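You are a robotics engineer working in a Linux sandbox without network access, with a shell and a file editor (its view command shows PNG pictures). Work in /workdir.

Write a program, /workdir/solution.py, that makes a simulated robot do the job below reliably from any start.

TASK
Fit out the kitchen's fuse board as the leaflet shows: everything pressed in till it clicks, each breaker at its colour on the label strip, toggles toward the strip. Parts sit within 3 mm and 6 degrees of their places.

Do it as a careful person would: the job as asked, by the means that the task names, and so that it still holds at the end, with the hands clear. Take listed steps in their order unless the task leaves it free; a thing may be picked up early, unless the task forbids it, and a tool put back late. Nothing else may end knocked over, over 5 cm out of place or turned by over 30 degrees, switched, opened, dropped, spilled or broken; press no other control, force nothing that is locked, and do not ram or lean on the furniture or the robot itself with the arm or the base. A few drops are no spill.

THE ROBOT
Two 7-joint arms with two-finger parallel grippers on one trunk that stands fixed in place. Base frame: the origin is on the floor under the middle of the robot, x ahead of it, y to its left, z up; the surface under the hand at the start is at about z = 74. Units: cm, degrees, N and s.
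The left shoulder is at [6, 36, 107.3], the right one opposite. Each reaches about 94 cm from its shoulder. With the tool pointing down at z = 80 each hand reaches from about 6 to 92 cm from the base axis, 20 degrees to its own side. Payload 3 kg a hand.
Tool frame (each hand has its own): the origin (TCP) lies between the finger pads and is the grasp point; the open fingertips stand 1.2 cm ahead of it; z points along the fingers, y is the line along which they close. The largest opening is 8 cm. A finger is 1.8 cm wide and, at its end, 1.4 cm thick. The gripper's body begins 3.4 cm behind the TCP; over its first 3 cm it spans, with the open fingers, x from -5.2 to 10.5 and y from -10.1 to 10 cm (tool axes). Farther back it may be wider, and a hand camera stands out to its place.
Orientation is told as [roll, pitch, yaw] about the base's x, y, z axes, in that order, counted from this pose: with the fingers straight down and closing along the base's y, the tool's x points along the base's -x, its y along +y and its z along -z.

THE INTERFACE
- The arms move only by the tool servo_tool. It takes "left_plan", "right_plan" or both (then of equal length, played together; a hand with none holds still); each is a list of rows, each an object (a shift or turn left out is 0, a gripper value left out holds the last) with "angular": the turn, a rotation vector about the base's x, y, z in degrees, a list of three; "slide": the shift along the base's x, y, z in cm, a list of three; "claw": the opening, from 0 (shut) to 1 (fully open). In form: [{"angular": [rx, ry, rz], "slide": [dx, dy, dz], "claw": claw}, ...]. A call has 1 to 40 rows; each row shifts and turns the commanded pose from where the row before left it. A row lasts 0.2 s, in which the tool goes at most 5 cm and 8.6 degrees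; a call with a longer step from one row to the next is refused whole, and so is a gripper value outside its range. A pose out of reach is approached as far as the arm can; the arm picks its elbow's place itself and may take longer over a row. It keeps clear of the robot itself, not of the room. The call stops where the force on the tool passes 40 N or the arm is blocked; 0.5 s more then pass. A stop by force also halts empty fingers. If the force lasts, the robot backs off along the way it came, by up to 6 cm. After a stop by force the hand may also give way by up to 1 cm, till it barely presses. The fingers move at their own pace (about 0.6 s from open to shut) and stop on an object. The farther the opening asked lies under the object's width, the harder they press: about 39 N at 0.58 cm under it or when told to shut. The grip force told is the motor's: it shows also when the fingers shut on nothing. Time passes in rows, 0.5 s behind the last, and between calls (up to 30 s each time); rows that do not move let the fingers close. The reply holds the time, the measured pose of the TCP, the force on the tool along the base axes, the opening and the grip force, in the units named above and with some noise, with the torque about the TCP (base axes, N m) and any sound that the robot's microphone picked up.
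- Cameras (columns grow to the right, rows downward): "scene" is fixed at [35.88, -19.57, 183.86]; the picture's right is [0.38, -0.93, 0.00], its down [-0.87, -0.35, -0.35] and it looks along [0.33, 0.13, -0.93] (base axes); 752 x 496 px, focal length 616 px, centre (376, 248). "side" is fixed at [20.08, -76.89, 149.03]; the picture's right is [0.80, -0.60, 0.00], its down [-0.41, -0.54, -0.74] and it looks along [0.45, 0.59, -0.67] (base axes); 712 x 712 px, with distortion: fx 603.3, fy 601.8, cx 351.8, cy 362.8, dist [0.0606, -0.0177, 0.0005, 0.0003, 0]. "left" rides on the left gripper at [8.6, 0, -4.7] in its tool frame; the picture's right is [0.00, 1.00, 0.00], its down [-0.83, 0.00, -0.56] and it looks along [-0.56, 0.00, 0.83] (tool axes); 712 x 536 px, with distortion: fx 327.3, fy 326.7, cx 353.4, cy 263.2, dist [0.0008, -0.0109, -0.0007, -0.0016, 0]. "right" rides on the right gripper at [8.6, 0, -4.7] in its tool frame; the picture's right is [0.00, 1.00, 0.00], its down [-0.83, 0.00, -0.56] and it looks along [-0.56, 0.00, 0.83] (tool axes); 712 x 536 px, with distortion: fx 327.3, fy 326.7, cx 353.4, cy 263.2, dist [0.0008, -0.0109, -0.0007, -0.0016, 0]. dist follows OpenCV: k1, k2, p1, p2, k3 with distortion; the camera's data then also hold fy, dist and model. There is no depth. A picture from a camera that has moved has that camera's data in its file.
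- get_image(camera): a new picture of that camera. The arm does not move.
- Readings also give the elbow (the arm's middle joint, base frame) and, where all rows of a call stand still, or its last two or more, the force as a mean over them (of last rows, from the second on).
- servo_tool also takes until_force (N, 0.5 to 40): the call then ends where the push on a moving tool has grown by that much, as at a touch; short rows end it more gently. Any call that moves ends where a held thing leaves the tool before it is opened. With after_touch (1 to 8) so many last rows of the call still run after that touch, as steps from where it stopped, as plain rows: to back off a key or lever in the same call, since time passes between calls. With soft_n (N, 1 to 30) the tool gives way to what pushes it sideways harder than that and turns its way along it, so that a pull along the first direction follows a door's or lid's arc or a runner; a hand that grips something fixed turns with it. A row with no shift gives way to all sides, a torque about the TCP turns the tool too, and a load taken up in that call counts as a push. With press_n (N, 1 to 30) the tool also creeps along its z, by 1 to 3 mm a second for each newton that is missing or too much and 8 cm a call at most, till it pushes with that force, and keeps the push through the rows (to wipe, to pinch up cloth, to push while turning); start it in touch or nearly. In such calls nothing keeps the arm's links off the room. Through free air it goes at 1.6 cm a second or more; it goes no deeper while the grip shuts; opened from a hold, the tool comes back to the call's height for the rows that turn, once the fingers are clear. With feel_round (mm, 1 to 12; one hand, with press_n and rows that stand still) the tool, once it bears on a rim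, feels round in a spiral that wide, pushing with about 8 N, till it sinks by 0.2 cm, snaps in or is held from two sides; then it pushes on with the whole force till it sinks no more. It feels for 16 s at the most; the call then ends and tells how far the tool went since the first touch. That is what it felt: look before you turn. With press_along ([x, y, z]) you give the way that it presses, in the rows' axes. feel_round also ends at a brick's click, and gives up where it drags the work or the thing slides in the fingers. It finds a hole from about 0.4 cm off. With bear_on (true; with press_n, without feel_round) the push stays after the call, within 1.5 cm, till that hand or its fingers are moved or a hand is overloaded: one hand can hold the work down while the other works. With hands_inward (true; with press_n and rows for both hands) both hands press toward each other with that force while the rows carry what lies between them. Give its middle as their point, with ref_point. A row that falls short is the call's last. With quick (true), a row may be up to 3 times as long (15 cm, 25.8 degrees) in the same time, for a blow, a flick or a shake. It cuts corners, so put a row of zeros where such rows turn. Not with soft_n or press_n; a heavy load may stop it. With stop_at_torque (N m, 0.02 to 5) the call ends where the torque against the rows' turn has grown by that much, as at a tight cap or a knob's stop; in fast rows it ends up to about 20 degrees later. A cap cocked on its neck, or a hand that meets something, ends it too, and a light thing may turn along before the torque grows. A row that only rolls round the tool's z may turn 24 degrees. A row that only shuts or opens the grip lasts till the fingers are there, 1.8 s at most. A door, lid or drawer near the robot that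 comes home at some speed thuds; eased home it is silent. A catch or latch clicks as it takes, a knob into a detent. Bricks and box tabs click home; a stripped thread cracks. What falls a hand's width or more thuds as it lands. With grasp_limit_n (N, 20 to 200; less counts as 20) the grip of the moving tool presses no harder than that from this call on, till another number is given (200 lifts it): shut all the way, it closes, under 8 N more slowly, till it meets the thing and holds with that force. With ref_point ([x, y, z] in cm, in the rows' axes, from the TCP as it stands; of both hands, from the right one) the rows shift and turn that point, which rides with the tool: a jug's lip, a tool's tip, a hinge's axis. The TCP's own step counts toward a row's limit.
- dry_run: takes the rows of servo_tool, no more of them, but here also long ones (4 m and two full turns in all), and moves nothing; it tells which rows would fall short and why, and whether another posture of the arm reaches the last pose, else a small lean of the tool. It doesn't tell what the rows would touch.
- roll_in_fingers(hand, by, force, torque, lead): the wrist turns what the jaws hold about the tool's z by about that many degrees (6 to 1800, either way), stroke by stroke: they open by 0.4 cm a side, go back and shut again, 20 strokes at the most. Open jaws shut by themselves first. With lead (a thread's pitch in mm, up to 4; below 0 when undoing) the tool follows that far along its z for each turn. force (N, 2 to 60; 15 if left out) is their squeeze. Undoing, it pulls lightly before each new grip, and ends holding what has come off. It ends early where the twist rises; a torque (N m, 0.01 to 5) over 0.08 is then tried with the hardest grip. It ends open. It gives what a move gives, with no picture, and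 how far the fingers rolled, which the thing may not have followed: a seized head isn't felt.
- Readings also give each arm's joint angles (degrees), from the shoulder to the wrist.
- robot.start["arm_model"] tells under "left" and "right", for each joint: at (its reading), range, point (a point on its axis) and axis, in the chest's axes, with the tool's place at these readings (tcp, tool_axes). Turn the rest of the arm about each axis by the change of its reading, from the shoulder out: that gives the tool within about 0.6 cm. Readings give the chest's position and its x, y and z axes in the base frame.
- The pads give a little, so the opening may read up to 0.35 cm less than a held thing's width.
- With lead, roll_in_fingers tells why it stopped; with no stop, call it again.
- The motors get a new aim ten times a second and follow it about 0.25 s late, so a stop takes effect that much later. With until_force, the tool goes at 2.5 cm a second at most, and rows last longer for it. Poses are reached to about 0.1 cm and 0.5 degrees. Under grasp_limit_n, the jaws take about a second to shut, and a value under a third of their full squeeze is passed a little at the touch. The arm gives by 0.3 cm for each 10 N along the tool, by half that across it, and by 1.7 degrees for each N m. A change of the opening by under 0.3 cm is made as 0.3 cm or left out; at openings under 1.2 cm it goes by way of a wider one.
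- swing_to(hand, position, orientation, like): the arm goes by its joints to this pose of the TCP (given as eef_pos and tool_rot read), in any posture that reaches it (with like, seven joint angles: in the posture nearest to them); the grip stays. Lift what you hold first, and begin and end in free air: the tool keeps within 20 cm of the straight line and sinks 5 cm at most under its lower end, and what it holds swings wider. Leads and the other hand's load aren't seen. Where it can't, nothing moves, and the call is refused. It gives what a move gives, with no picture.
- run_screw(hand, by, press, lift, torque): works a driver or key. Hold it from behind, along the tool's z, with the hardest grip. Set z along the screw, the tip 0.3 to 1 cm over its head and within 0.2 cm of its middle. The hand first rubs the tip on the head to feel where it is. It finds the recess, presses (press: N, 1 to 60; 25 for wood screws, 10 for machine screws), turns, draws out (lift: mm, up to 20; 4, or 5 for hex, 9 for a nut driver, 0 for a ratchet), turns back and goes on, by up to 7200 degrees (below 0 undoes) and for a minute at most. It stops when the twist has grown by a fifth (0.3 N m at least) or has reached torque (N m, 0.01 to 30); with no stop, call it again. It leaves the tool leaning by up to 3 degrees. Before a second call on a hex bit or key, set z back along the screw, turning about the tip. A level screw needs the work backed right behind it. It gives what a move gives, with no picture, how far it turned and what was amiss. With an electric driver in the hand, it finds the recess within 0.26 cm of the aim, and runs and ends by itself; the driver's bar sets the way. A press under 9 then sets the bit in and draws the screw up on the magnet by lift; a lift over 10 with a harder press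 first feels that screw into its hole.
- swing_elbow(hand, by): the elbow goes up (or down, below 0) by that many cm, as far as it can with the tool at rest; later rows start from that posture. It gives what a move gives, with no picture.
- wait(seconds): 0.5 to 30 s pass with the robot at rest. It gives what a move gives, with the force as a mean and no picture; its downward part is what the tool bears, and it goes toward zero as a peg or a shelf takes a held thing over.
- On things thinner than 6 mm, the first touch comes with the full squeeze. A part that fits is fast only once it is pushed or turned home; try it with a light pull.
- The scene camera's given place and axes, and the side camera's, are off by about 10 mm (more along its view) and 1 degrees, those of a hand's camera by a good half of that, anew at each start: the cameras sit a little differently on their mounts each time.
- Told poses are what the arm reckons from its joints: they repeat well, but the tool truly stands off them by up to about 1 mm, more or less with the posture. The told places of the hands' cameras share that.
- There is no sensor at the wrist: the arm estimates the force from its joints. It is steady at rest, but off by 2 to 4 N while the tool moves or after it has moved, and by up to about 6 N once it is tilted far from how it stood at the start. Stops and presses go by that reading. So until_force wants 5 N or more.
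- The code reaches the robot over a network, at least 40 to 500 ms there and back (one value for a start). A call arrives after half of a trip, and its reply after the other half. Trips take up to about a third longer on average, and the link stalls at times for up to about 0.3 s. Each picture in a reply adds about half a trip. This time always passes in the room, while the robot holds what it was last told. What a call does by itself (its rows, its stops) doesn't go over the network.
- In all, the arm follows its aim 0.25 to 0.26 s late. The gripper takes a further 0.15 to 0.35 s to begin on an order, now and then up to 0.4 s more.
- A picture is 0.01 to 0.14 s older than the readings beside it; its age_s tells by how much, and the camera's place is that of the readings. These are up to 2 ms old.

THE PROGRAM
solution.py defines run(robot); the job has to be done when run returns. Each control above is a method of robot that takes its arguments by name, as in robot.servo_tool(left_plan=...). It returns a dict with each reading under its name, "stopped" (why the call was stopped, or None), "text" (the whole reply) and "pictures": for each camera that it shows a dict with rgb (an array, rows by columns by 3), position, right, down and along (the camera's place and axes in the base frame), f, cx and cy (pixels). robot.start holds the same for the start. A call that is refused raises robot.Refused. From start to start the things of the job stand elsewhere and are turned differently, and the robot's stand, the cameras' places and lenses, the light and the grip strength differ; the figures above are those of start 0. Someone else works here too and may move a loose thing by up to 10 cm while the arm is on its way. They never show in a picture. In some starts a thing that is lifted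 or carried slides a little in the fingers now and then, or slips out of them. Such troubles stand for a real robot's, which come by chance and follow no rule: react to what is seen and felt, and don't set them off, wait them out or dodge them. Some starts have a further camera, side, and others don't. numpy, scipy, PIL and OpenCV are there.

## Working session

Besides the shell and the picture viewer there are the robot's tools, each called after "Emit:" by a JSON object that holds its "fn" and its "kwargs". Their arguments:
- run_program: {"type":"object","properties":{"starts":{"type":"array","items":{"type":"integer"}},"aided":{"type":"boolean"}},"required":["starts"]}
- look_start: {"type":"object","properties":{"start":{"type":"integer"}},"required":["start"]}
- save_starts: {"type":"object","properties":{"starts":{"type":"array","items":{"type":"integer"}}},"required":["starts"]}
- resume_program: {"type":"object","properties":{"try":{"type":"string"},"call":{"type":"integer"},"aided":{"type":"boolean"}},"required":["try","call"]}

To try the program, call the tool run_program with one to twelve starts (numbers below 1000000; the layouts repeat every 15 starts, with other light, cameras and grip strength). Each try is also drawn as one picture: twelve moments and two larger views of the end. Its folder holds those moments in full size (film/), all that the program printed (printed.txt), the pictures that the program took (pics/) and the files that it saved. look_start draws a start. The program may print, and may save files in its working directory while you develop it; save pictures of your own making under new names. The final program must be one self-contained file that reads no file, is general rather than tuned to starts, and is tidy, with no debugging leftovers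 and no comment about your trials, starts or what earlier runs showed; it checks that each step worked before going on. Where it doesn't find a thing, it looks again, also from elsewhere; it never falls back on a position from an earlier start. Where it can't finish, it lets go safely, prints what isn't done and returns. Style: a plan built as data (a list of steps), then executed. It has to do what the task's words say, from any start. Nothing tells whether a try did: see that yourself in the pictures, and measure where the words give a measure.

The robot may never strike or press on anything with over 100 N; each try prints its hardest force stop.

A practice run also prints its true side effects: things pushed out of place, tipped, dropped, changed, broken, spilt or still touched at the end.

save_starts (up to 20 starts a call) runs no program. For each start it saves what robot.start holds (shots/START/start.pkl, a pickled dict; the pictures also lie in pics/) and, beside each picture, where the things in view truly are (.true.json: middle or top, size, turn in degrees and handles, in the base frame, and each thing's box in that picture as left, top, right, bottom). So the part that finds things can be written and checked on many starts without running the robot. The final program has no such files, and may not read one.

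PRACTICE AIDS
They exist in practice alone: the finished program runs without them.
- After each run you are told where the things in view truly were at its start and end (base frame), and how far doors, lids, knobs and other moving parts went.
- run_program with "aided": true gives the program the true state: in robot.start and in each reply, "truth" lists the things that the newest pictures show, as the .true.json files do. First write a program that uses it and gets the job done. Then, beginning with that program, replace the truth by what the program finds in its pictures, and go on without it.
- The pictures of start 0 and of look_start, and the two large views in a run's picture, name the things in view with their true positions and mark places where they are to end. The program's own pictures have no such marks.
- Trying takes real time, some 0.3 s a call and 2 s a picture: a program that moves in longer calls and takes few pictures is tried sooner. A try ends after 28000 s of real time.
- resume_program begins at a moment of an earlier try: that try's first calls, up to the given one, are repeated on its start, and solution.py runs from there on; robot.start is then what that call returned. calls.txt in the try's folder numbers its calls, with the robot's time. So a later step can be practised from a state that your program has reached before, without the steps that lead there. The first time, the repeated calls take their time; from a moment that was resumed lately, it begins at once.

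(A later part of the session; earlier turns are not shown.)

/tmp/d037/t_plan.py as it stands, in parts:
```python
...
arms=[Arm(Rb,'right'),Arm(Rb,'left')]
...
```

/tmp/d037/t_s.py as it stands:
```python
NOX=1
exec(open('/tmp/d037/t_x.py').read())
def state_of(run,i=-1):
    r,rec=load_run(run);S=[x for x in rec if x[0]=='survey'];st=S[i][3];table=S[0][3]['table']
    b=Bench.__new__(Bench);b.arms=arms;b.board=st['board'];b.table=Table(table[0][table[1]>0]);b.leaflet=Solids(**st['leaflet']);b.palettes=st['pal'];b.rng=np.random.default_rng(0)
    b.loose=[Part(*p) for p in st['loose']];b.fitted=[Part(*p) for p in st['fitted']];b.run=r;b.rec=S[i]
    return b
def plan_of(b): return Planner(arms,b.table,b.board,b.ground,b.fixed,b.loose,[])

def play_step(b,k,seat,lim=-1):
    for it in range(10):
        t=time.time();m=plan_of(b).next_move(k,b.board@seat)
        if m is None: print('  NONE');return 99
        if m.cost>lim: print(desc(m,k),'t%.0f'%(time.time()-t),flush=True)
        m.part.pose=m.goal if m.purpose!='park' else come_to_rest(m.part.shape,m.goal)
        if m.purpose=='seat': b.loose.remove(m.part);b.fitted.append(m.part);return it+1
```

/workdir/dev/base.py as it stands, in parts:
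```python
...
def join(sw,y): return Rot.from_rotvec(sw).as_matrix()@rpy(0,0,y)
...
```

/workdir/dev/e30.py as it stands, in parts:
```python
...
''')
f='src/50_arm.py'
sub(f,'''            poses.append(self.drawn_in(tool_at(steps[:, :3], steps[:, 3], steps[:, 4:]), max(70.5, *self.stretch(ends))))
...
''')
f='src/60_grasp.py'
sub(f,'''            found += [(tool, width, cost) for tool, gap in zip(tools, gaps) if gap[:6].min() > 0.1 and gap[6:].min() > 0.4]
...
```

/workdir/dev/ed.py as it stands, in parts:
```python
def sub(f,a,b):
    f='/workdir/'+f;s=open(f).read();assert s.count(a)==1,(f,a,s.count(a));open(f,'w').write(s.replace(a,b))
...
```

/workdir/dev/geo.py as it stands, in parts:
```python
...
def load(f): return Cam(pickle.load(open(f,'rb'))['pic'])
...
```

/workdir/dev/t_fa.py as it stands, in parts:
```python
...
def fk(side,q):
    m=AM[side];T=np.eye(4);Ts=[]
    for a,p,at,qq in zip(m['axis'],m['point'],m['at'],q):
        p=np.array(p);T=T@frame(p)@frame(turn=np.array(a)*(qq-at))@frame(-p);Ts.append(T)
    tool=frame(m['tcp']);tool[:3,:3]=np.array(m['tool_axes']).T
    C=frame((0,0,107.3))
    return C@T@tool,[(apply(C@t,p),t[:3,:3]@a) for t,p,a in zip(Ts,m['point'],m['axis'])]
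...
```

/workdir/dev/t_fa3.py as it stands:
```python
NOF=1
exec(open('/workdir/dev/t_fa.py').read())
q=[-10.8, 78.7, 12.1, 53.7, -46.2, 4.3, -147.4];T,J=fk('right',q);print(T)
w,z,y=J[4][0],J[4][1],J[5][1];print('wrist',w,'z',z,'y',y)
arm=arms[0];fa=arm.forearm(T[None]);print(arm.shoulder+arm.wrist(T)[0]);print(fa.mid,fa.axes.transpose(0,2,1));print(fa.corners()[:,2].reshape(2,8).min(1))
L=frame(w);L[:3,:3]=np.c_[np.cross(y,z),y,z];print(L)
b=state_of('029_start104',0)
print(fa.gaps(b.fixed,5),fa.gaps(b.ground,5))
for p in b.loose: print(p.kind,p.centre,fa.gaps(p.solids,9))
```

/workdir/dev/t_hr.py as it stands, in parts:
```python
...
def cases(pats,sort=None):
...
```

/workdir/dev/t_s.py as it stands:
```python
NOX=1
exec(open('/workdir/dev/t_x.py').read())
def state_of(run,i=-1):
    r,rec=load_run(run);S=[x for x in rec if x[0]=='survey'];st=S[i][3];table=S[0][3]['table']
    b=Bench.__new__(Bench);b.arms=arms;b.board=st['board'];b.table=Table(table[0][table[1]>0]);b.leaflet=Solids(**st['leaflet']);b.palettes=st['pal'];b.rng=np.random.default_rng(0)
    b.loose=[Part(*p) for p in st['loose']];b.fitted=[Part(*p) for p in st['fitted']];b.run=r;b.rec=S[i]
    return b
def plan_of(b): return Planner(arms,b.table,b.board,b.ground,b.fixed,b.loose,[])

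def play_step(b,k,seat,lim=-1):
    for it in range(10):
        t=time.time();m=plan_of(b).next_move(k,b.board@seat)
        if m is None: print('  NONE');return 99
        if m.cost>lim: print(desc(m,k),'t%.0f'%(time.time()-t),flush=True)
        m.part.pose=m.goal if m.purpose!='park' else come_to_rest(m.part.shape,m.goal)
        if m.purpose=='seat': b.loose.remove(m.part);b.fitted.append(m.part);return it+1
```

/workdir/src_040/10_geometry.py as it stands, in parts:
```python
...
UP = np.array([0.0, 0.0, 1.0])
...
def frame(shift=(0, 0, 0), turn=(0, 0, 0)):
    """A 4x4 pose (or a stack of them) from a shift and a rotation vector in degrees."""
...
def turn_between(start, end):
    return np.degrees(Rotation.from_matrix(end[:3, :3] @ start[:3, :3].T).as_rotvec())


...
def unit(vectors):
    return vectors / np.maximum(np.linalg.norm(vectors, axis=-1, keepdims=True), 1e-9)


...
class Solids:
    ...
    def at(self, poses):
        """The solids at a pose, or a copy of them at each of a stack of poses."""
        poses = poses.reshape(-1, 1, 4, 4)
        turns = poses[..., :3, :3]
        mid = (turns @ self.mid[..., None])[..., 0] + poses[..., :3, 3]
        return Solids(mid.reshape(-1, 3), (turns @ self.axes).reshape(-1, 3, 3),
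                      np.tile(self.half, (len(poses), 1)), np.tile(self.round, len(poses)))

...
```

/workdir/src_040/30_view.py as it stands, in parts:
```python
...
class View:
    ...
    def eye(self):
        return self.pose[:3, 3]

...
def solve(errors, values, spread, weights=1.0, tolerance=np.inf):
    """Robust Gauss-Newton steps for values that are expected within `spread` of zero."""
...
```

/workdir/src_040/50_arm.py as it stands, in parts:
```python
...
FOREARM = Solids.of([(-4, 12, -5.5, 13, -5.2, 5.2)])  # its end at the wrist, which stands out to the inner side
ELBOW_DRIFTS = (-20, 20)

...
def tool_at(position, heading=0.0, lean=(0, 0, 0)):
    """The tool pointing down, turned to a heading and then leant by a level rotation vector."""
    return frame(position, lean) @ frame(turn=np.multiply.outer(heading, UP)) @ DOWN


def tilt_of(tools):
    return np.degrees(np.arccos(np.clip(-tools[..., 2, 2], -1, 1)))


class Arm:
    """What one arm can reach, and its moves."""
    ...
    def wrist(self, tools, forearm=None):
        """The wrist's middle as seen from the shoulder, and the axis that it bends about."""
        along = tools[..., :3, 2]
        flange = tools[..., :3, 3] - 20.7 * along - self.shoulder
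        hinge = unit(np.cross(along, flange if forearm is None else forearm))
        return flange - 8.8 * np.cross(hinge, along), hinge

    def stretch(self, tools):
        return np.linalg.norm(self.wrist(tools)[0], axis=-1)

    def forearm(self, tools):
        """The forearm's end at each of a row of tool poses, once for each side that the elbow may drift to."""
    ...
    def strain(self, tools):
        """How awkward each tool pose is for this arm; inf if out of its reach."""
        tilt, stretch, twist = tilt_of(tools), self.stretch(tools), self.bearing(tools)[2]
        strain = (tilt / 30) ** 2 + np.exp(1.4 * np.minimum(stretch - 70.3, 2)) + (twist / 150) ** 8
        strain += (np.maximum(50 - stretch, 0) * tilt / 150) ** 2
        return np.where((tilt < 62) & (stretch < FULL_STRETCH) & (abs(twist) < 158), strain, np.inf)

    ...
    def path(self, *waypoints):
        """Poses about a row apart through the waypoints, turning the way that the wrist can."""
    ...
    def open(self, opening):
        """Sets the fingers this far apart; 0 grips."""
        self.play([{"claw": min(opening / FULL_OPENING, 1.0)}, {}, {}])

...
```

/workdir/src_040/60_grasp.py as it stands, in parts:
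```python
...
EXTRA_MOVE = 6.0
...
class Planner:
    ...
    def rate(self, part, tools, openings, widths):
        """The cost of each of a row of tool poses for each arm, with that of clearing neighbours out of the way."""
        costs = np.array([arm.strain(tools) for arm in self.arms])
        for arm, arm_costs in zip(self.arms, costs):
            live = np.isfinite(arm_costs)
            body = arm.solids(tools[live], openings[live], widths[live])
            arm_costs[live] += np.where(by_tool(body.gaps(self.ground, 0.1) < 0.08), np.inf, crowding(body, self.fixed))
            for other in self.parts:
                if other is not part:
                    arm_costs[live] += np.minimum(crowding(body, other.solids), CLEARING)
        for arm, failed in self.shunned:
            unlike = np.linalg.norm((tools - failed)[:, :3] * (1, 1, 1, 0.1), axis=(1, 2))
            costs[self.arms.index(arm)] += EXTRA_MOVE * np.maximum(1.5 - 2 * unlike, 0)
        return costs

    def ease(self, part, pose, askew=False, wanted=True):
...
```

```bash
cd /workdir; cat > dev/t_fa4.py <<'E'
NOF=1
exec(open('/workdir/dev/t_fa.py').read())
def ik3(side,q,goal):
    q=np.array(q,float);free=[0,1,3,4,5,6]
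    for _ in range(40):
        T=fk(side,q)[0];e=np.r_[goal[:3,3]-T[:3,3],turn_between(T,goal)]
        if abs(e).max()<.02: return q
        J=np.array([np.r_[(t:=fk(side,q+np.eye(7)[d]*.01)[0])[:3,3]-T[:3,3],turn_between(T,t)]/.01 for d in free]).T
        dq=np.linalg.solve(J.T@J+1e-4*np.eye(6),J.T@e);q[free]+=dq*min(1,8/abs(dq).max())
    return None
arm=arms[0];rng=np.random.default_rng(0);cases=[]
while len(cases)<900:
    r=rng.uniform(55,93);az=rng.uniform(-15,15);tilt=rng.uniform(15,60);side=rng.uniform(-25,25) if rng.random()<.6 else rng.uniform(-100,100)
    p=arm.shoulder+r*np.array([np.cos(np.radians(az)),np.sin(np.radians(az)),0]);p[2]=76
    lean=tilt*np.array([np.sin(np.radians(az+side)),-np.cos(np.radians(az+side)),0])
    T=tool_at(p,az+170,lean)
    if not np.isfinite(arm.strain(T[None]))[0]: continue
    q0=[az,70,0,60,0,20,-150]
    for j3 in (0,-15,15):
        q=ik3('right',np.r_[q0[:2],j3,q0[3:]],T)
        if q is None or abs(q[4])>140 or q[5]<-33: continue
        if j3==0: q0=q
        _,J=fk('right',q);w,z,y=J[4][0],J[4][1],J[5][1]
        if z@(w-J[3][0])<0: z=-z
        cases.append((T,q,w,y,z))
pickle.dump(cases,open('/tmp/fa_cases.pk','wb'))
E
cat > dev/t_fa6.py <<'E'
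NOF=1
exec(open('/workdir/dev/t_fa.py').read())
arm=arms[0];cases=pickle.load(open('/tmp/fa_cases.pk','rb'))
R=[]
for T,q,w,y,z in cases:
    w0,h0=arm.wrist(T);al=T[:3,2]
    phi=np.degrees(np.arctan2(np.cross(h0,y)@al,h0@y))
    line=unit(w0);az=unit(np.cross(UP,line))
    R.append((np.hypot(*(T[:3,3]-arm.shoulder)[:2]),tilt_of(T),np.degrees(np.arcsin(al@az)),arm.stretch(T),q[2],q[4],q[5],phi,w[2],np.linalg.norm(w-arm.shoulder)))
R=np.array(R);R=R[R[:,8]<92]
print(len(R))
for r in R[:150]: print(' '.join('%6.1f'%x for x in r))
E
export OMP_NUM_THREADS=1; time python3 dev/t_fa4.py; python3 dev/t_fa6.py
```

```text
278
  86.0   53.6    8.7   69.1    0.0   88.2    5.6 -122.2   88.6   70.9
  86.0   53.6    8.7   69.1  -15.0  101.6   11.2 -123.1   88.5   70.8
  86.0   53.6    8.7   69.1   15.0   71.3    0.0 -124.8   88.3   70.7
  76.7   41.7   -3.7   60.4   15.0 -104.4    6.9   99.2   91.7   64.8
  84.9   54.4   -6.0   68.2    0.0 -101.9    2.5  103.8   89.7   70.7
  84.9   54.4   -6.0   68.2  -15.0  -89.4   -3.1  102.1   89.9   70.8
  84.9   54.4   -6.0   68.2   15.0 -112.0    8.2  107.8   89.2   70.5
  80.5   57.4  -16.0   63.9   15.0 -128.5   25.5  114.4   91.7   66.4
  78.9   34.8   -0.0   62.9    0.0   -0.2   -1.0  179.9   88.0   62.9
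  78.9   34.8   -0.0   62.9  -15.0   59.3    6.6 -136.3   89.4   64.7
  78.9   34.8   -0.0   62.9   15.0  -59.3    6.6  136.4   89.4   64.7
  83.8   38.8  -11.3   67.5    0.0  -48.9   12.4  150.0   89.4   68.3
  83.8   38.8  -11.3   67.5  -15.0  -14.7    6.9  169.9   87.9   67.6
  83.8   38.8  -11.3   67.5   15.0  -69.1   18.9  142.8   90.0   68.8
  82.9   56.9    8.3   66.4  -15.0  130.3   14.7 -100.8   91.1   68.9
  76.0   53.2   -3.1   60.0  -15.0   -0.1  -30.3  179.8   81.7   60.0
  85.9   58.1   44.9   71.2    0.0   74.7   46.4 -161.7   89.0   71.6
  85.9   58.1   44.9   71.2  -15.0   89.8   51.0 -161.2   89.0   71.6
  85.9   58.1   44.9   71.2   15.0   58.7   42.0 -163.5   88.7   71.5
  67.1   45.3    2.6   51.6    0.0   -8.0  -33.0  167.3   84.3   51.7
  67.1   45.3    2.6   51.6   15.0    5.1  -32.8 -171.8   84.6   51.7
  85.4   50.8   -5.1   68.5    0.0  -78.1    1.1  120.4   87.8   70.4
  85.4   50.8   -5.1   68.5  -15.0  -52.8   -5.5  131.2   86.5   69.8
  85.4   50.8   -5.1   68.5   15.0  -93.5    7.0  119.2   87.9   70.5
  81.7   49.5  -15.8   65.0    0.0  -97.2   13.5  118.6   91.6   67.7
  81.7   49.5  -15.8   65.0  -15.0  -85.1    6.3  118.3   91.7   67.7
  81.7   49.5  -15.8   65.0   15.0 -107.0   20.6  121.2   91.3   67.5
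  77.3   57.0   54.2   66.1    0.0   74.6   56.6 -151.6   91.5   67.2
  77.3   57.0   54.2   66.1  -15.0   87.3   63.9 -150.6   91.6   67.3
  77.3   57.0   54.2   66.1   15.0   60.8   49.7 -154.3   91.2   67.0
  86.4   51.6  -24.6   69.7    0.0  -76.4   23.8  147.9   89.5   70.7
  86.4   51.6  -24.6   69.7  -15.0  -59.2   18.2  151.2   89.1   70.5
  86.4   51.6  -24.6   69.7   15.0  -91.3   29.5  147.1   89.6   70.7
  76.4   55.4    6.6   60.4   15.0  -14.4  -30.6  152.4   80.6   60.8
  67.5   45.4   -5.8   51.9  -15.0    4.1  -31.2 -173.7   84.5   51.9
  88.6   40.1    2.0   71.7    0.0    6.1   16.7 -177.4   86.2   71.7
  88.6   40.1    2.0   71.7  -15.0   30.3   19.1 -168.5   86.4   71.8
  88.6   40.1    2.0   71.7   15.0  -19.8   17.7  172.1   86.2   71.8
  86.2   36.4  -13.5   70.2    0.0  -35.5   21.7  163.6   89.3   70.5
  86.2   36.4  -13.5   70.2  -15.0   -9.7   18.5  175.1   88.6   70.2
  86.2   36.4  -13.5   70.2   15.0  -55.8   26.5  157.1   89.8   70.7
  82.6   30.9   -2.0   66.9    0.0   -8.0   12.1  174.9   89.3   66.9
  82.6   30.9   -2.0   66.9  -15.0   29.0   14.2 -162.2   89.4   67.2
  82.6   30.9   -2.0   66.9   15.0  -40.2   16.4  156.3   89.8   67.5
  86.2   36.0   21.9   71.2    0.0   39.6   34.7 -166.7   90.7   71.4
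  86.2   36.0   21.9   71.2  -15.0   57.2   38.8 -163.1   91.0   71.5
  86.2   36.0   21.9   71.2   15.0   19.7   31.5 -172.7   90.2   71.2
  86.8   55.0  -24.5   70.0    0.0  -83.2   23.4  146.5   89.2   70.9
  86.8   55.0  -24.5   70.0  -15.0  -67.0   18.0  148.5   88.9   70.8
  86.8   55.0  -24.5   70.0   15.0  -97.5   28.9  146.5   89.2   70.9
  75.1   50.0    2.7   59.0    0.0  -10.1  -28.2  163.3   82.6   59.1
  75.1   50.0    2.7   59.0  -15.0  -23.3  -30.0  139.8   83.4   59.8
  75.1   50.0    2.7   59.0   15.0    4.8  -27.9 -172.1   83.0   59.0
  74.8   27.9    4.9   59.9    0.0   32.5    6.1 -155.4   91.1   60.6
  74.8   27.9    4.9   59.9  -15.0   60.7   13.7 -138.3   92.0   61.8
  74.8   27.9    4.9   59.9   15.0  -30.5    5.9  156.9   90.2   60.5
  87.0   36.4  -10.8   70.7    0.0  -28.9   21.0  167.1   88.7   70.9
  87.0   36.4  -10.8   70.7  -15.0   -2.7   18.7  178.8   88.1   70.7
  87.0   36.4  -10.8   70.7   15.0  -50.0   25.3  160.1   89.2   71.1
  82.0   45.5    2.7   65.3    0.0   76.4   -2.0 -114.3   88.8   68.1
  82.0   45.5    2.7   65.3  -15.0   91.8    5.2 -111.8   89.1   68.3
  76.4   32.4   10.8   61.1    0.0   56.0   10.1 -140.2   91.8   62.8
  76.4   32.4   10.8   61.1   15.0   16.4    2.9 -167.1   90.0   61.3
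  84.4   32.9   -6.5   68.5    0.0  -21.7   15.3  167.5   89.2   68.6
  84.4   32.9   -6.5   68.5  -15.0   12.3   14.4 -172.7   88.7   68.5
  84.4   32.9   -6.5   68.5   15.0  -47.5   20.3  155.3   89.8   69.1
  80.7   32.4   10.5   65.2    0.0   40.5   13.7 -154.1   90.7   65.9
  80.7   32.4   10.5   65.2  -15.0   62.3   20.5 -144.4   91.4   66.5
  80.7   32.4   10.5   65.2   15.0    3.6    9.4 -177.5   89.4   65.2
  73.4   58.7   55.2   70.1    0.0   56.4   82.8 -163.3   91.3   70.5
  73.4   58.7   55.2   70.1  -15.0   70.4   88.1 -161.3   91.5   70.6
  73.4   58.7   55.2   70.1   15.0   41.9   78.1 -166.4   91.0   70.3
  84.0   29.6   -1.6   68.4    0.0   -5.0   17.1  177.2   89.7   68.4
  84.0   29.6   -1.6   68.4  -15.0   25.4   18.9 -166.1   89.7   68.6
  84.0   29.6   -1.6   68.4   15.0  -33.5   20.3  162.3   90.0   68.8
  88.0   37.9    7.2   71.4    0.0   20.0   19.7 -171.6   87.5   71.5
  88.0   37.9    7.2   71.4  -15.0   41.9   23.2 -164.5   87.9   71.6
  88.0   37.9    7.2   71.4   15.0   -6.0   18.7  177.4   87.2   71.4
  72.0   28.8    3.9   57.1    0.0   45.6    2.0 -143.1   91.3   58.6
  72.0   28.8    3.9   57.1   15.0  -50.2    3.0  139.9   90.4   58.8
  78.9   22.6   -7.7   65.0  -15.0    9.3   20.6 -174.4   91.9   65.0
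  69.2   24.7   -6.2   55.2  -15.0   27.6    3.1 -158.0   91.1   55.8
  69.3   25.4    5.7   55.1   15.0  -33.9    2.7  152.9   91.0   56.0
  82.8   35.9    8.0   66.7    0.0   38.0   10.2 -155.1   89.2   67.3
  82.8   35.9    8.0   66.7  -15.0   62.0   16.8 -144.1   90.0   67.9
  82.8   35.9    8.0   66.7   15.0   -6.5    6.7  175.5   87.8   66.7
  77.9   23.4   -2.6   63.6    0.0   -8.8   15.3  174.3   91.6   63.6
  77.9   23.4   -2.6   63.6  -15.0   25.4   17.0 -163.9   91.5   63.9
  68.9   26.0   -1.9   54.5    0.0  -34.3   -0.1  151.6   91.4   55.5
  68.9   26.0   -1.9   54.5  -15.0   58.4    4.9 -133.9   91.7   56.9
  86.8   47.3   -0.0   69.8    0.0   -0.6   -2.1  179.5   83.6   69.8
  86.8   47.3   -0.0   69.8  -15.0   53.8    3.9 -143.5   84.8   70.7
  86.8   47.3   -0.0   69.8   15.0  -54.0    4.0  143.5   84.8   70.7
  87.6   52.3   18.5   70.6    0.0   72.7   17.7 -148.7   88.1   71.4
  87.6   52.3   18.5   70.6  -15.0   88.5   22.6 -147.5   88.2   71.4
  87.6   52.3   18.5   70.6   15.0   54.3   12.7 -152.4   87.6   71.2
  85.0   47.9   18.5   68.3    0.0   75.0   17.0 -140.2   89.8   69.6
  85.0   47.9   18.5   68.3  -15.0   89.8   23.3 -138.9   90.0   69.7
  85.0   47.9   18.5   68.3   15.0   56.2   10.7 -145.5   89.3   69.3
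  76.9   26.4   13.3   62.8   15.0    9.1   15.5 -174.0   91.8   62.9
  86.2   25.2   -7.2   71.5    0.0  -12.0   35.9  176.1   91.3   71.5
  86.2   25.2   -7.2   71.5  -15.0    8.3   35.7 -177.3   91.2   71.5
  86.2   25.2   -7.2   71.5   15.0  -31.4   38.2  170.6   91.5   71.6
  84.4   40.4    9.1   67.8    0.0   47.7    9.3 -149.2   88.5   68.6
  84.4   40.4    9.1   67.8  -15.0   69.2   15.8 -141.3   89.2   69.1
  84.4   40.4    9.1   67.8   15.0    6.4    4.0 -175.4   86.8   67.8
  73.2   28.2  -11.4   58.8  -15.0  -14.4    5.3  169.0   91.2   58.9
  85.8   48.9   13.2   68.8    0.0   73.9   11.1 -136.8   88.8   70.2
  85.8   48.9   13.2   68.8  -15.0   89.5   17.1 -135.2   89.0   70.3
  85.8   48.9   13.2   68.8   15.0   53.0    5.0 -143.6   88.0   69.8
  88.5   46.8   11.3   71.5    0.0   42.6   14.7 -161.7   86.1   71.7
  88.5   46.8   11.3   71.5  -15.0   61.4   18.8 -158.0   86.5   71.9
  88.5   46.8   11.3   71.5   15.0   17.8   11.0 -171.0   85.4   71.5
  86.7   25.9    3.7   71.7    0.0    6.3   34.9 -178.0   90.9   71.7
  86.7   25.9    3.7   71.7  -15.0   25.9   36.7 -172.5   91.0   71.8
  86.7   25.9    3.7   71.7   15.0  -13.9   35.4  175.8   90.8   71.7
  82.1   45.7   11.4   65.4    0.0   83.5    8.2 -122.1   90.6   67.9
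  82.1   45.7   11.4   65.4  -15.0   96.2   15.4 -122.1   90.6   67.9
  82.1   45.7   11.4   65.4   15.0   65.2    1.0 -127.8   90.0   67.4
  74.2   35.2    0.9   58.4    0.0   65.5   -3.6 -121.6   90.4   61.4
  74.2   35.2    0.9   58.4  -15.0   84.8    4.9 -112.8   91.1   62.2
  87.4   36.4    8.5   71.1    0.0   22.8   20.5 -170.0   88.2   71.2
  87.4   36.4    8.5   71.1  -15.0   44.7   24.3 -162.6   88.6   71.4
  87.4   36.4    8.5   71.1   15.0   -3.5   19.1  178.4   87.8   71.1
  84.0   22.8   -4.3   69.8    0.0   -8.3   30.0  176.3   91.8   69.8
  84.0   22.8   -4.3   69.8  -15.0   14.8   30.5 -173.5   91.7   69.8
  76.6   35.5  -14.6   61.1  -15.0  -44.2    5.1  146.3   91.3   62.3
  84.3   45.7   -0.3   67.4    0.0  -35.1   -4.6  148.5   85.2   68.1
  84.3   45.7   -0.3   67.4   15.0  -71.5    3.1  127.0   86.8   69.3
  83.2   51.9  -14.9   66.4    0.0  -98.7   12.8  119.3   91.0   68.8
  83.2   51.9  -14.9   66.4  -15.0  -86.4    6.0  118.6   91.1   68.9
  83.2   51.9  -14.9   66.4   15.0 -108.9   19.5  122.2   90.7   68.6
  79.4   40.2    2.1   63.0    0.0   62.8   -2.2 -125.7   89.0   65.3
  79.4   40.2    2.1   63.0  -15.0   83.3    5.8 -117.2   89.8   66.0
  87.6   32.2   -3.4   71.5    0.0   -7.5   25.6  177.2   88.9   71.5
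  87.6   32.2   -3.4   71.5  -15.0   15.5   26.1 -174.3   88.8   71.6
  87.6   32.2   -3.4   71.5   15.0  -29.3   27.8  169.9   89.1   71.6
  77.4   35.5   -6.3   61.5    0.0  -58.7    3.7  134.2   90.6   63.5
  77.4   35.5   -6.3   61.5  -15.0   38.7   -0.6 -147.8   87.9   62.5
  77.4   35.5   -6.3   61.5   15.0  -78.2   11.8  126.0   91.2   64.2
  74.4   26.0   -6.3   59.9    0.0  -31.5    9.3  157.2   91.7   60.6
  74.4   26.0   -6.3   59.9  -15.0   19.4    7.8 -165.7   90.8   60.2
  87.1   57.4   10.3   70.2    0.0   92.3    8.1 -128.9   88.1   71.5
  87.1   57.4   10.3   70.2  -15.0  105.9   12.9 -130.1   88.0   71.5
  87.1   57.4   10.3   70.2   15.0   76.6    3.4 -129.7   88.0   71.5
  74.7   27.1    8.5   60.2    0.0   39.4   10.8 -152.0   92.0   61.1
  74.7   27.1    8.5   60.2   15.0   -7.2    6.9  174.7   90.6   60.2
  77.8   31.5   -3.6   62.3    0.0  -28.0    4.3  158.7   89.7   62.8
  77.8   31.5   -3.6   62.3  -15.0   38.4    5.9 -151.3   89.3   63.1
  77.8   31.5   -3.6   62.3   15.0  -60.1   11.8  138.8   90.8   64.0
real	0m59.960s
user	0m58.323s
sys	0m0.200s
```

```bash
cd /workdir; cat > dev/t_fa5.py <<'E'
NOF=1
exec(open('/workdir/dev/t_fa.py').read())
arm=arms[0];cases=[c for c in pickle.load(open('/tmp/fa_cases.pk','rb')) if c[2][2]<92]
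def wrist(self, tools, forearm=None):
    along = tools[..., :3, 2]
    flange = tools[..., :3, 3] - 20.7 * along - self.shoulder
    hinge = unit(np.cross(along, flange))
    if forearm is not None:
        bend=np.cross(along, forearm)
        hinge=unit(bend+hinge*np.maximum(K-(bend*hinge).sum(-1,keepdims=True),0))
    return flange - 8.8 * np.cross(hinge, along), hinge
Arm.wrist=wrist
for K,D in [(-9,(-20,20)),(.2,(-20,20)),(.15,(-20,0,20)),(.2,(-20,0,20)),(.25,(-20,0,20)),(.3,(-20,20)),(.3,(-20,0,20))]:
    ELBOW_DRIFTS=D;out=[]
    for T,q,w,y,z in cases:
        y=-y if y@arm.wrist(T)[1]<0 else y
        ac=unit(np.cross(y,w-arm.shoulder));L=frame(w);L[:3,:3]=np.c_[np.cross(y,ac),arm.outward*y,ac]
        fa=arm.forearm(T[None]);tr=FOREARM.at(L)
        g=np.stack(np.meshgrid(np.arange(-16,16.1,1),np.arange(-20,20.1,1)),-1).reshape(-1,2)+w[:2]
        def low(s):
            o=[]
            for m,A,h in zip(s.mid,s.axes,s.half):
                st=(np.c_[g,np.zeros(len(g))]-m)@A;al=A[2]+1e-9;mi,sp=-st/al,h/abs(al);n,f=(mi-sp).max(1),(mi+sp).min(1);o.append(np.where(n<f,n,200))
            return np.min(o,0)
        a,b=low(tr),low(fa);out.append((((a<81.3)&(b>81.3+.15)).sum(),(a<81.3).sum(),(b<81.3).sum(),q[5],q[2],tilt_of(T),arm.stretch(T)))
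    out=np.array(out);print(K,D,'missed cells mean %.1f max %d; true %.1f model %.1f'%(out[:,0].mean(),out[:,0].max(),out[:,1].mean(),out[:,2].mean()),'cases>10:',(out[:,0]>10).sum(),'of',len(out))
    print('   ',out[np.argsort(-out[:,0])[:7]].round(0).astype(int).tolist())
E
export OMP_NUM_THREADS=1; python3 dev/t_fa5.py
```

```text
-9 (-20, 20) missed cells mean 19.2 max 319; true 25.9 model 15.2 cases>10: 73 of 278
    [[319, 319, 0, -30, -15, 53, 60], [314, 314, 0, -31, 15, 55, 60], [255, 255, 0, -28, 0, 50, 59], [252, 252, 0, -30, -15, 50, 59], [227, 233, 63, -2, 0, 47, 70], [187, 187, 0, -31, -15, 45, 52], [179, 181, 6, -5, 0, 46, 67]]
0.2 (-20, 20) missed cells mean 7.5 max 267; true 25.9 model 53.2 cases>10: 53 of 278
    [[267, 314, 48, -31, 15, 55, 60], [71, 122, 65, 18, -15, 55, 70], [71, 233, 233, -2, 0, 47, 70], [65, 116, 64, 29, 15, 55, 70], [65, 116, 65, 23, 0, 55, 70], [63, 111, 66, 18, -15, 52, 70], [61, 113, 57, 16, -15, 58, 70]]
0.15 (-20, 0, 20) missed cells mean 6.3 max 290; true 25.9 model 55.4 cases>10: 39 of 278
    [[290, 314, 29, -31, 15, 55, 60], [71, 122, 66, 18, -15, 55, 70], [65, 116, 66, 29, 15, 55, 70], [65, 116, 67, 23, 0, 55, 70], [63, 111, 70, 18, -15, 52, 70], [61, 113, 57, 16, -15, 58, 70], [60, 113, 58, 27, 15, 58, 70]]
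0.2 (-20, 0, 20) missed cells mean 5.8 max 267; true 25.9 model 58.9 cases>10: 35 of 278
    [[267, 314, 48, -31, 15, 55, 60], [71, 122, 66, 18, -15, 55, 70], [65, 116, 66, 29, 15, 55, 70], [65, 116, 67, 23, 0, 55, 70], [63, 111, 70, 18, -15, 52, 70], [61, 113, 57, 16, -15, 58, 70], [60, 113, 58, 27, 15, 58, 70]]
0.25 (-20, 0, 20) missed cells mean 4.9 max 254; true 25.9 model 62.6 cases>10: 34 of 278
    [[254, 314, 66, -31, 15, 55, 60], [51, 122, 89, 18, -15, 55, 70], [42, 116, 90, 29, 15, 55, 70], [42, 116, 91, 23, 0, 55, 70], [42, 141, 384, 3, 15, 58, 69], [41, 111, 90, 18, -15, 52, 70], [37, 113, 88, 27, 15, 58, 70]]
0.3 (-20, 20) missed cells mean 5.4 max 239; true 25.9 model 59.6 cases>10: 48 of 278
    [[239, 314, 77, -31, 15, 55, 60], [54, 233, 257, -2, 0, 47, 70], [48, 141, 373, 3, 15, 58, 69], [46, 252, 272, -30, -15, 50, 59], [35, 115, 340, 8, 15, 54, 68], [34, 161, 174, -33, 0, 45, 52], [30, 92, 334, -3, -15, 54, 68]]
0.3 (-20, 0, 20) missed cells mean 3.9 max 237; true 25.9 model 65.4 cases>10: 30 of 278
    [[237, 314, 79, -31, 15, 55, 60], [46, 252, 279, -30, -15, 50, 59], [40, 141, 382, 3, 15, 58, 69], [34, 115, 340, 8, 15, 54, 68], [30, 92, 335, -3, -15, 54, 68], [30, 94, 333, 2, 0, 54, 68], [30, 161, 183, -33, 0, 45, 52]]
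```

```bash
cd /workdir; python3 - <<'E'
import sys;sys.path.insert(0,'dev')
from ed import *
sub('src/50_arm.py','ELBOW_DRIFTS = (-20, 20)','ELBOW_DRIFTS = (-20, 0, 20)')
sub('src/50_arm.py','''        """The wrist's middle as seen from the shoulder, and the axis that it bends about."""''','''        """The wrist's middle as seen from the shoulder, and the axis that it bends about, which never flips over."""''')
sub('src/50_arm.py','''        hinge = unit(np.cross(along, flange if forearm is None else forearm))
''','''        hinge = unit(np.cross(along, flange))
        if forearm is not None:
            bend = np.cross(along, forearm)
            hinge = unit(bend + hinge * np.maximum(0.3 - (bend * hinge).sum(-1, keepdims=True), 0))
''')
sub('src/60_grasp.py','''        for arm, failed in self.shunned:
            unlike = np.linalg.norm((tools - failed)[:, :3] * (1, 1, 1, 0.1), axis=(1, 2))
            costs[self.arms.index(arm)] += EXTRA_MOVE * np.maximum(1.5 - 2 * unlike, 0)
        return costs
''','''        failures = np.zeros_like(costs)
        for arm, failed in self.shunned:
            unlike = np.linalg.norm((tools - failed)[:, :3] * (1, 1, 1, 0.1), axis=(1, 2))
            failures[self.arms.index(arm)] += np.maximum(1 - unlike / 0.75, 0)
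        return costs + 1.5 * EXTRA_MOVE * failures * np.maximum(failures, 1)
''')
E
cat dev/t_plan.py | head -40; nproc; export OMP_NUM_THREADS=1; python3 dev/t_fa3.py | tail -22
```

```text
exec(open('/workdir/dev/lib.py').read())
F=pickle.load(open('/workdir/dev/found.pk','rb'));C=pickle.load(open('/workdir/dev/cal.pk','rb'))
st=load_run('016_start44')[1][0][3];F[44]=(st['loose'],{**st['leaflet'],'half':st['leaflet']['half']-.5},st['table']);C[44]=(st['board'],)
class Rb: start=pickle.load(open('/workdir/shots/0/start.pkl','rb'))
arms=[Arm(Rb,'right'),Arm(Rb,'left')]
ORDER='red black purple blue orange green white black purple purple orange green white'.split()
def steps():
    o=[('grommet',frame((HOLE_X,y,.8))) for y in (10,0,-10)]+[(c+' bar',frame((RIB_X,y,FLOOR))) for c,y in (('green',10),('blue',0),('blue',-10))]
    y=14.4
    for c in ORDER:
        w=MODULE_UNITS[c]*PITCH;o.append((c+' module',frame((RAIL_X,y-w/2,1.75))));y-=w
    return o
def desc(m,k):
    T0,T1=m.ends
    tl=lambda T:'%d/%d/%.1f'%(round(np.linalg.norm(m.arm.bearing(T)[0])),m.arm.bearing(T)[1],m.arm.stretch(T))
    return '  %s: %s %s(%.0f,%.0f) w%.1f/%.1f o%.1f %s -> %s %s c%.1f'%(k,m.arm.side[0],m.part.kind*(m.part.kind!=k),*m.part.pose[:2,3],m.width,m.opening,np.hypot(*m.grip[:2,3]),tl(T0),'seat' if m.purpose=='seat' else m.purpose+'%s up%.0f'%(m.goal[:2,3].round(),np.degrees(np.arccos(min(1,m.goal[2,2])))),tl(T1),m.cost)
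def planner(s,parts,fitted):
    P,leaf,table=F[s];bs=BOARD.solids.at(C[s][0])
    return Planner(arms,Table(table[0][table[1]>0]),C[s][0],TABLE+bs[:1],bs[1:]+Solids(**leaf).grown(np.array((.25,1.05,.25)))+solids_of(fitted),parts,[])
def solve_step(s,parts,fitted,k,seat,out,lim):
    for it in range(10):
        m=planner(s,parts,fitted).next_move(k,seat)
        if m is None: out.append('  NONE '+k);parts.remove(next(p for p in parts if p.kind==k));return 99
        if m.cost>lim or m.part.kind!=k or m.opening>m.width+1.7: out.append(desc(m,k))
        m.part.pose=m.goal if m.purpose!='park' else come_to_rest(m.part.shape,m.goal)
        if m.purpose=='seat': parts.remove(m.part);fitted.append(m.part);return it+1
    return 98
if __name__=='__main__' and 'NOMAIN' not in globals():
  for s in map(int,sys.argv[1:]):
    t=time.time();parts=[Part(k,p@HALF_TURN if abs(yaw_of(p))>90 else p) for k,p in F[s][0]];fitted=[];out=[]
    n=sum(solve_step(s,parts,fitted,k,C[s][0]@seat,out,21) for k,seat in steps())
    print(s,'moves',n,'t %.1f'%(time.time()-t));print('\n'.join(out),flush=True)
2
[[  0.704  -0.018   0.71   92.542]
 [ -0.014  -1.     -0.011 -36.957]
 [  0.71   -0.002  -0.704  77.053]
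 [  0.      0.      0.      1.   ]]
wrist [ 72.542 -41.374  86.344] z [ 0.754  0.028 -0.657] y [-0.364  0.85  -0.381]
[ 71.644 -36.718  85.367]
[[ 69.933 -28.7    88.739]
 [ 67.85  -33.054  86.576]
 [ 67.524 -38.126  86.469]] [[[-0.899  0.185  0.396]
  [ 0.321  0.895  0.31 ]
  [ 0.297 -0.406  0.864]]

 [[-0.948  0.005  0.317]
  [-0.     1.    -0.016]
  [ 0.317  0.015  0.948]]

 [[-0.899 -0.169  0.405]
  [-0.317  0.887 -0.335]
  [ 0.303  0.429  0.851]]]Traceback (most recent call last):
  File "/workdir/dev/t_fa3.py", line 5, in <module>
    arm=arms[0];fa=arm.forearm(T[None]);print(arm.shoulder+arm.wrist(T)[0]);print(fa.mid,fa.axes.transpose(0,2,1));print(fa.corners()[:,2].reshape(2,8).min(1))
                                                                                                                         ~~~~~~~~~~~~~~~~~~~~~~~~~^^^^^
ValueError: cannot reshape array of size 24 into shape (2,8)
```

```bash
cd /workdir; export OMP_NUM_THREADS=1; L=($(cat /tmp/L)); (python3 dev/t_carry.py -v ${L[@]:0:8} > /tmp/c1.txt 2>&1 &) ; python3 dev/t_carry.py -v ${L[@]:8} > /tmp/c2.txt 2>&1; sleep 20; cat /tmp/c1.txt /tmp/c2.txt | grep -v '^  '
```

```text
029_start105 moves 26 risk 60.0>21.5 length 956>927 t29 carry0.8 g(71,-8) b(71,-11) b(71,-8) b(71,-11) m(68,7) m(68,7) m(68,7)
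034_start106 moves 25 risk 43.1>17.7 length 942>904 t27 carry0.4 g(72,-8) b(72,-11) b(72,-8) m(68,8) m(68,8) m(68,8)
034_start107 moves 27 risk 64.4>24.5 length 969>956 t36 carry0.5 g(71,-8) b(71,-17) b(71,-11) m(74,28) b(71,-8) m(68,9) m(68,9) m(68,9)
034_start108 moves 26 risk 52.5>19.8 length 926>894 t30 carry0.5 g(71,-8) b(71,-11) b(71,-11) b(71,-11) m(68,7) m(68,9) m(68,9)
034_start1204 moves 27 risk 65.1>24.8 length 981>949 t31 carry0.4 g(72,-8) g(72,-26) b(76,-63) b(72,-11) b(72,-8) m(69,8) m(69,8) m(69,8)
034_start110 moves 28 risk 56.5>21.2 length 993>969 t32 carry0.5 g(71,-8) g(71,-26) b(71,-26) b(71,-11) m(81,28) b(71,-20) m(68,9) m(68,9) m(68,9)
037_start111 moves 26 risk 69.7>27.6 length 967>943 t33 carry0.8 g(71,-8) g(72,-26) m(76,-64) b(71,-8) b(71,-11) m(69,8) m(69,8)
028_start98 moves 26 risk 59.5>25.3 length 985>963 t34 carry0.5 g(72,-8) g(72,-26) b(72,-11) m(78,24) b(72,-8) m(72,3) m(69,8)
037_start114 moves 27 risk 54.3>17.4 length 942>910 t42 carry0.8 m(81,27) m(80,21) b(71,-23) b(71,-11) b(71,-17) m(68,8) m(68,8) m(68,8)
037_start115 moves 26 risk 59.3>18.3 length 1009>990 t36 carry0.5 g(71,-8) m(68,-66) b(71,-11) m(77,27) m(68,7) m(68,7) m(68,9)
037_start116 moves 25 risk 59.6>27.9 length 962>938 t26 carry0.5 g(72,-8) b(72,-8) m(81,30) b(72,-11) m(69,8) m(69,8)
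029_start102 moves 26 risk 54.5>21.2 length 922>896 t29 carry0.5 g(71,-8) b(71,-11) b(71,-11) b(71,-8) m(68,8) m(68,8) m(68,8)
029_start103 moves 24 risk 51.1>22.9 length 868>844 t17 carry0.4 b(71,-4) b(71,-4) m(68,13) m(68,13) m(68,13)
029_start104 moves 25 risk 54.0>20.1 length 940>915 t34 carry0.6 g(71,-8) b(77,-63) b(71,-8) b(71,-8) m(68,9) m(68,9)
```

```bash
cd /workdir; sleep 15; cat /tmp/c1.txt /tmp/c2.txt | grep -v '^  ' | wc -l;  cat /tmp/c2.txt | awk '/^  /{match($0,/>[0-9.]+ z/); v=substr($0,RSTART+1,RLENGTH-3); if (v+0>0.8) print; next} {print}' | cut -c1-200
```

```text
15
  grommet: r (60,-59) w3.0/4.6 o0.0 20/60/51.2 -> seat 20/0/68.9 c2.2 risk 5.9>2.2 z 60/4 65/9 70/9 76/9 81/9 83/6 83/6 83/6 83/6 83/6
  grommet: l (73,30) w3.0/4.6 o0.0 5/-117/59.9 -> park[72. -8.] up0 5/-45/69.0 c7.7 risk 1.6>0.9 z 73/7 73/7 73/9 73/9 73/9 73/9 72/5
  blue module: r (64,20) w4.5/6.1 o0.3 10/86/69.3 -> seat 10/89/59.9 c2.2 risk 5.0>3.1 z 64/9 68/9 72/9 72/9 72/11 72/11
  green module: r (61,-40) w4.5/6.1 o0.3 0/53/46.2 -> seat 0/89/59.8 c0.9 risk 6.7>1.0 z 61/2 66/6 72/6 72/6 72/6 72/11
  black module: r (60,2) w4.5/6.1 o0.3 5/79/58.7 -> seat 5/89/59.1 c0.3 risk 6.8>4.5 z 60/6 63/11 66/11 69/11 72/11
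  purple module: r (62,16) w4.5/6.1 o0.3 0/81/67.3 -> seat 0/89/58.1 c0.9 risk 7.3>2.7 z 62/2 66/9 71/9 71/11 71/11 71/11 71/11 72/11
  orange module: r (72,3) w4.5/6.1 o0.3 0/89/67.6 -> seat 0/89/57.5 c1.0 risk 2.0>1.9 z 72/10 72/11 72/11 72/11 72/11
  green module: r (70,8) w4.5/6.1 o0.3 0/83/69.0 -> seat 0/89/57.3 c1.1 risk 2.7>1.9 z 70/2 72/11 72/11 72/11 72/11 72/11
  white module: r (69,8) w4.5/6.1 o0.3 0/59/67.4 -> seat 0/89/57.1 c0.9 risk 3.2>2.0 z 69/2 71/10 72/11 72/11 72/11 72/11 72/11
028_start98 moves 26 risk 59.5>25.3 length 985>963 t34 carry0.5 g(72,-8) g(72,-26) b(72,-11) m(78,24) b(72,-8) m(72,3) m(69,8)
  black module: r (62,2) w4.5/6.1 o0.3 0/89/58.9 -> seat 0/90/62.5 c0.0 risk 3.9>1.8 z 62/6 68/11 71/11 71/11
  purple module: r (59,12) w4.5/6.1 o0.3 0/95/62.9 -> seat 0/90/61.5 c0.9 risk 7.4>1.1 z 59/2 64/2 69/2 71/11 71/11 71/11
  blue module: r (63,19) w4.5/6.1 o0.3 5/62/69.1 -> seat 5/90/60.3 c1.5 risk 5.1>1.3 z 63/2 67/7 72/7 72/11 72/11 72/11
  orange module: r (62,-35) w4.5/6.1 o0.3 0/63/47.0 -> seat 0/90/60.3 c0.9 risk 5.0>1.6 z 62/6 67/6 72/6 72/6 72/11
  white module: r (73,-52) w4.5/6.1 o0.3 0/110/60.8 -> seat 0/90/59.3 c0.9 risk 1.7>0.9 z 73/2 73/9 73/9 73/9 73/9 72/11
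  orange module: r (68,8) w4.5/6.1 o0.3 0/60/67.0 -> seat 0/90/57.5 c0.9 risk 2.9>1.6 z 68/2 72/10 72/11 72/11 72/11 72/11
  green module: r (68,8) w4.5/6.1 o0.3 0/60/67.0 -> seat 0/90/57.3 c0.9 risk 3.0>1.7 z 68/2 70/10 72/11 72/11 72/11 72/11 72/11
  white module: r (68,8) w4.5/6.1 o0.3 0/60/67.0 -> seat 0/90/57.1 c0.9 risk 3.1>1.7 z 68/2 70/8 72/11 72/11 72/11 72/11 72/11
037_start114 moves 27 risk 54.3>17.4 length 942>910 t42 carry0.8 m(81,27) m(80,21) b(71,-23) b(71,-11) b(71,-17) m(68,8) m(68,8) m(68,8)
  black module: r (59,6) w4.5/6.1 o0.3 0/90/59.0 -> seat 0/89/62.5 c0.0 risk 6.2>1.1 z 59/2 65/2 71/10 71/11 71/11
  purple module: r (63,-49) w4.5/6.1 o0.3 0/70/50.0 -> seat 0/89/61.5 c0.9 risk 5.7>1.9 z 63/2 67/9 72/9 72/9 72/9 71/9 71/9 71/11
  blue module: r (64,18) w4.5/6.1 o0.3 5/97/69.9 -> seat 5/89/60.3 c1.9 risk 4.1>1.7 z 64/7 69/7 69/7 70/11 71/11 71/11
  purple module: r (68,7) w4.5/6.1 o0.3 0/59/66.9 -> seat 0/89/57.7 c0.9 risk 2.8>1.5 z 68/2 72/9 72/11 72/11 71/11 71/11
  orange module: r (68,7) w4.5/6.1 o0.3 0/59/66.9 -> seat 0/89/57.4 c0.9 risk 2.9>1.6 z 68/2 72/10 72/11 72/11 71/11 71/11
  green module: r (68,9) w4.5/6.1 o0.3 0/59/67.8 -> seat 0/89/57.2 c1.0 risk 3.1>1.7 z 68/2 70/6 72/11 72/11 72/11 71/11 71/11
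  white module: r (63,24) w4.5/6.1 o0.3 10/82/71.7 -> seat 10/89/56.9 c9.3 risk 7.1>1.7 z 63/2 66/2 69/2 71/2 71/11 71/11 71/11 71/11 71/11
037_start115 moves 26 risk 59.3>18.3 length 1009>990 t36 carry0.5 g(71,-8) m(68,-66) b(71,-11) m(77,27) m(68,7) m(68,7) m(68,9)
  grommet: r (68,-64) w3.0/4.6 o0.0 20/39/57.6 -> seat 20/0/68.9 c2.3 risk 2.1>0.9 z 68/2 73/9 78/9 83/8 83/6 83/6 83/6 83/6 83/6 83/6 83/6
  black module: r (62,4) w4.5/6.1 o0.3 0/87/60.2 -> seat 0/90/62.5 c0.0 risk 4.1>1.7 z 62/6 68/6 72/11 72/11
  purple module: r (63,-53) w4.5/6.1 o0.3 0/78/51.7 -> seat 0/90/61.5 c0.9 risk 6.3>3.3 z 63/9 69/9 72/9 72/10 72/10 72/10 72/10 72/11
  blue module: r (59,21) w4.5/6.1 o0.3 0/97/69.0 -> seat 0/90/60.9 c1.1 risk 9.5>5.9 z 59/9 64/10 68/10 69/10 70/11 71/11 72/11
  green module: r (61,-37) w4.5/6.1 o0.3 0/90/46.4 -> seat 0/90/59.8 c0.9 risk 6.1>1.8 z 61/6 66/6 72/6 72/6 72/6 72/11
  purple module: r (60,15) w4.5/6.1 o0.3 0/100/66.0 -> seat 0/90/58.1 c0.9 risk 9.1>3.5 z 60/2 62/2 65/10 67/11 69/11 72/11 72/11
  orange module: r (72,13) w4.5/6.1 o0.3 10/85/70.9 -> seat 10/90/57.2 c4.3 risk 2.4>1.7 z 72/2 72/6 72/11 72/11 72/11 72/11 72/11
  green module: r (69,8) w4.5/6.1 o0.3 0/60/67.5 -> seat 0/90/57.3 c0.9 risk 3.1>1.9 z 69/2 71/10 72/11 72/11 72/11 72/11 72/11
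  white module: r (69,8) w4.5/6.1 o0.3 0/60/67.5 -> seat 0/90/57.2 c0.9 risk 3.2>1.9 z 69/2 71/10 72/11 72/11 72/11 72/11 72/11
037_start116 moves 25 risk 59.6>27.9 length 962>938 t26 carry0.5 g(72,-8) b(72,-8) m(81,30) b(72,-11) m(69,8) m(69,8)
  grommet: r (65,-61) w3.0/4.6 o0.0 20/79/58.4 -> seat 20/0/68.9 c2.2 risk 2.5>0.9 z 65/4 70/9 74/9 79/9 83/7 83/6 83/6 83/6 83/6 83/6
  black module: r (62,4) w4.5/6.1 o0.3 0/126/60.7 -> seat 0/90/62.5 c0.0 risk 3.6>1.6 z 62/6 68/11 71/11 71/11 71/11
  purple module: r (59,-54) w4.5/6.1 o0.3 0/75/48.0 -> seat 0/90/61.5 c0.9 risk 10.0>2.4 z 59/2 65/9 72/9 72/9 72/9 72/9 72/9 71/11
  blue module: r (63,20) w4.5/6.1 o0.3 10/90/69.1 -> seat 10/90/59.8 c2.2 risk 5.0>3.0 z 63/9 67/9 69/9 70/9 70/11 71/11
  orange module: r (72,-48) w4.5/6.1 o0.3 0/86/58.9 -> seat 0/90/60.3 c0.9 risk 1.8>1.2 z 72/9 72/9 72/9 72/9 72/9 71/11
  green module: r (61,-37) w4.5/6.1 o0.3 0/98/46.6 -> seat 0/90/59.8 c0.9 risk 5.4>1.8 z 61/6 66/6 71/6 71/6 71/11
  purple module: r (63,14) w4.5/6.1 o0.3 0/75/67.3 -> seat 0/90/57.8 c0.9 risk 5.9>1.6 z 63/2 66/2 70/6 72/11 72/11 72/11 72/11
  orange module: r (68,8) w4.5/6.1 o0.3 0/60/67.0 -> seat 0/90/57.5 c0.9 risk 2.9>1.6 z 68/2 72/10 72/11 72/11 72/11 72/11
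  green module: r (68,8) w4.5/6.1 o0.3 0/60/67.0 -> seat 0/90/57.3 c0.9 risk 3.0>1.7 z 68/2 70/10 72/11 72/11 72/11 72/11 72/11
  white module: r (68,8) w4.5/6.1 o0.3 0/60/67.0 -> seat 0/90/57.1 c0.9 risk 3.1>1.7 z 68/2 70/8 72/11 72/11 72/11 72/11 72/11
029_start102 moves 26 risk 54.5>21.2 length 922>896 t29 carry0.5 g(71,-8) b(71,-11) b(71,-11) b(71,-8) m(68,8) m(68,8) m(68,8)
  grommet: r (91,-47) w3.0/4.6 o0.0 25/-13/70.6 -> seat 25/-15/65.4 c6.4 risk 1.3>0.9 z 91/4 89/6 87/7 86/6 84/6
  black module: l (64,17) w4.5/6.1 o0.3 0/-90/52.9 -> seat 0/-90/65.3 c0.0 risk 3.2>0.9 z 64/2 69/6 71/11 71/11
  purple module: r (60,-39) w4.5/6.1 o0.3 0/84/46.1 -> seat 0/89/65.7 c0.9 risk 8.6>4.8 z 60/9 66/9 72/9 72/9 71/9 71/9 71/9 71/11
  blue module: l (64,28) w4.5/6.1 o0.3 0/-80/50.8 -> seat 0/-90/67.5 c1.0 risk 4.4>2.7 z 64/9 69/9 71/9 71/9 71/11 71/11
  green module: r (61,-35) w4.5/6.1 o0.3 0/83/46.7 -> seat 0/89/63.3 c0.9 risk 6.7>1.1 z 61/2 64/2 67/6 70/6 71/6 71/11
  purple module: r (62,23) w4.5/6.1 o0.3 10/88/70.3 -> seat 10/89/59.1 c3.0 risk 6.7>1.7 z 62/2 66/2 70/6 71/11 71/11 71/11 71/11
  orange module: r (68,13) w4.5/6.1 o0.3 5/89/69.7 -> seat 5/89/59.1 c1.8 risk 2.7>1.8 z 68/6 71/11 71/11 71/11 71/11 71/11
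  green module: r (68,13) w4.5/6.1 o0.3 5/89/69.7 -> seat 5/89/58.6 c1.8 risk 2.8>1.9 z 68/6 71/11 71/11 71/11 71/11 71/11
  white module: r (68,13) w4.5/6.1 o0.3 5/89/69.7 -> seat 5/89/58.3 c1.8 risk 2.9>2.1 z 68/6 71/11 71/11 71/11 71/11 71/11
029_start103 moves 24 risk 51.1>22.9 length 868>844 t17 carry0.4 b(71,-4) b(71,-4) m(68,13) m(68,13) m(68,13)
  black module: r (60,2) w4.5/6.1 o0.3 0/97/57.6 -> seat 0/90/62.5 c0.0 risk 5.1>2.4 z 60/6 66/8 71/11 71/11
  purple module: r (59,-48) w4.5/6.1 o0.3 0/85/46.2 -> seat 0/90/61.5 c0.9 risk 9.1>2.1 z 59/2 65/8 72/9 71/9 71/9 71/9 71/11
  blue module: r (62,8) w4.5/6.1 o0.3 0/72/62.4 -> seat 0/90/60.9 c0.9 risk 4.8>1.0 z 62/2 68/2 72/11 72/11 71/11
  green module: r (60,-39) w4.5/6.1 o0.3 0/119/45.5 -> seat 0/90/59.8 c0.9 risk 6.9>1.7 z 60/2 65/7 71/9 71/9 71/9 71/11
  purple module: r (62,15) w4.5/6.1 o0.3 0/99/67.1 -> seat 0/90/57.8 c0.9 risk 6.9>3.3 z 62/7 66/9 70/9 71/11 71/11 71/11 71/11
  orange module: r (72,13) w4.5/6.1 o0.3 10/82/70.9 -> seat 10/90/57.1 c4.2 risk 2.1>1.5 z 72/2 72/6 72/11 72/11 72/11 72/11 71/11
  green module: r (68,9) w4.5/6.1 o0.3 0/60/67.8 -> seat 0/90/57.3 c1.0 risk 3.1>1.7 z 68/2 70/6 72/11 72/11 72/11 72/11 72/11
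  white module: r (68,9) w4.5/6.1 o0.3 0/60/67.8 -> seat 0/90/57.1 c1.0 risk 3.2>1.7 z 68/2 70/6 72/11 72/11 72/11 72/11 72/11
029_start104 moves 25 risk 54.0>20.1 length 940>915 t34 carry0.6 g(71,-8) b(77,-63) b(71,-8) b(71,-8) m(68,9) m(68,9)
```

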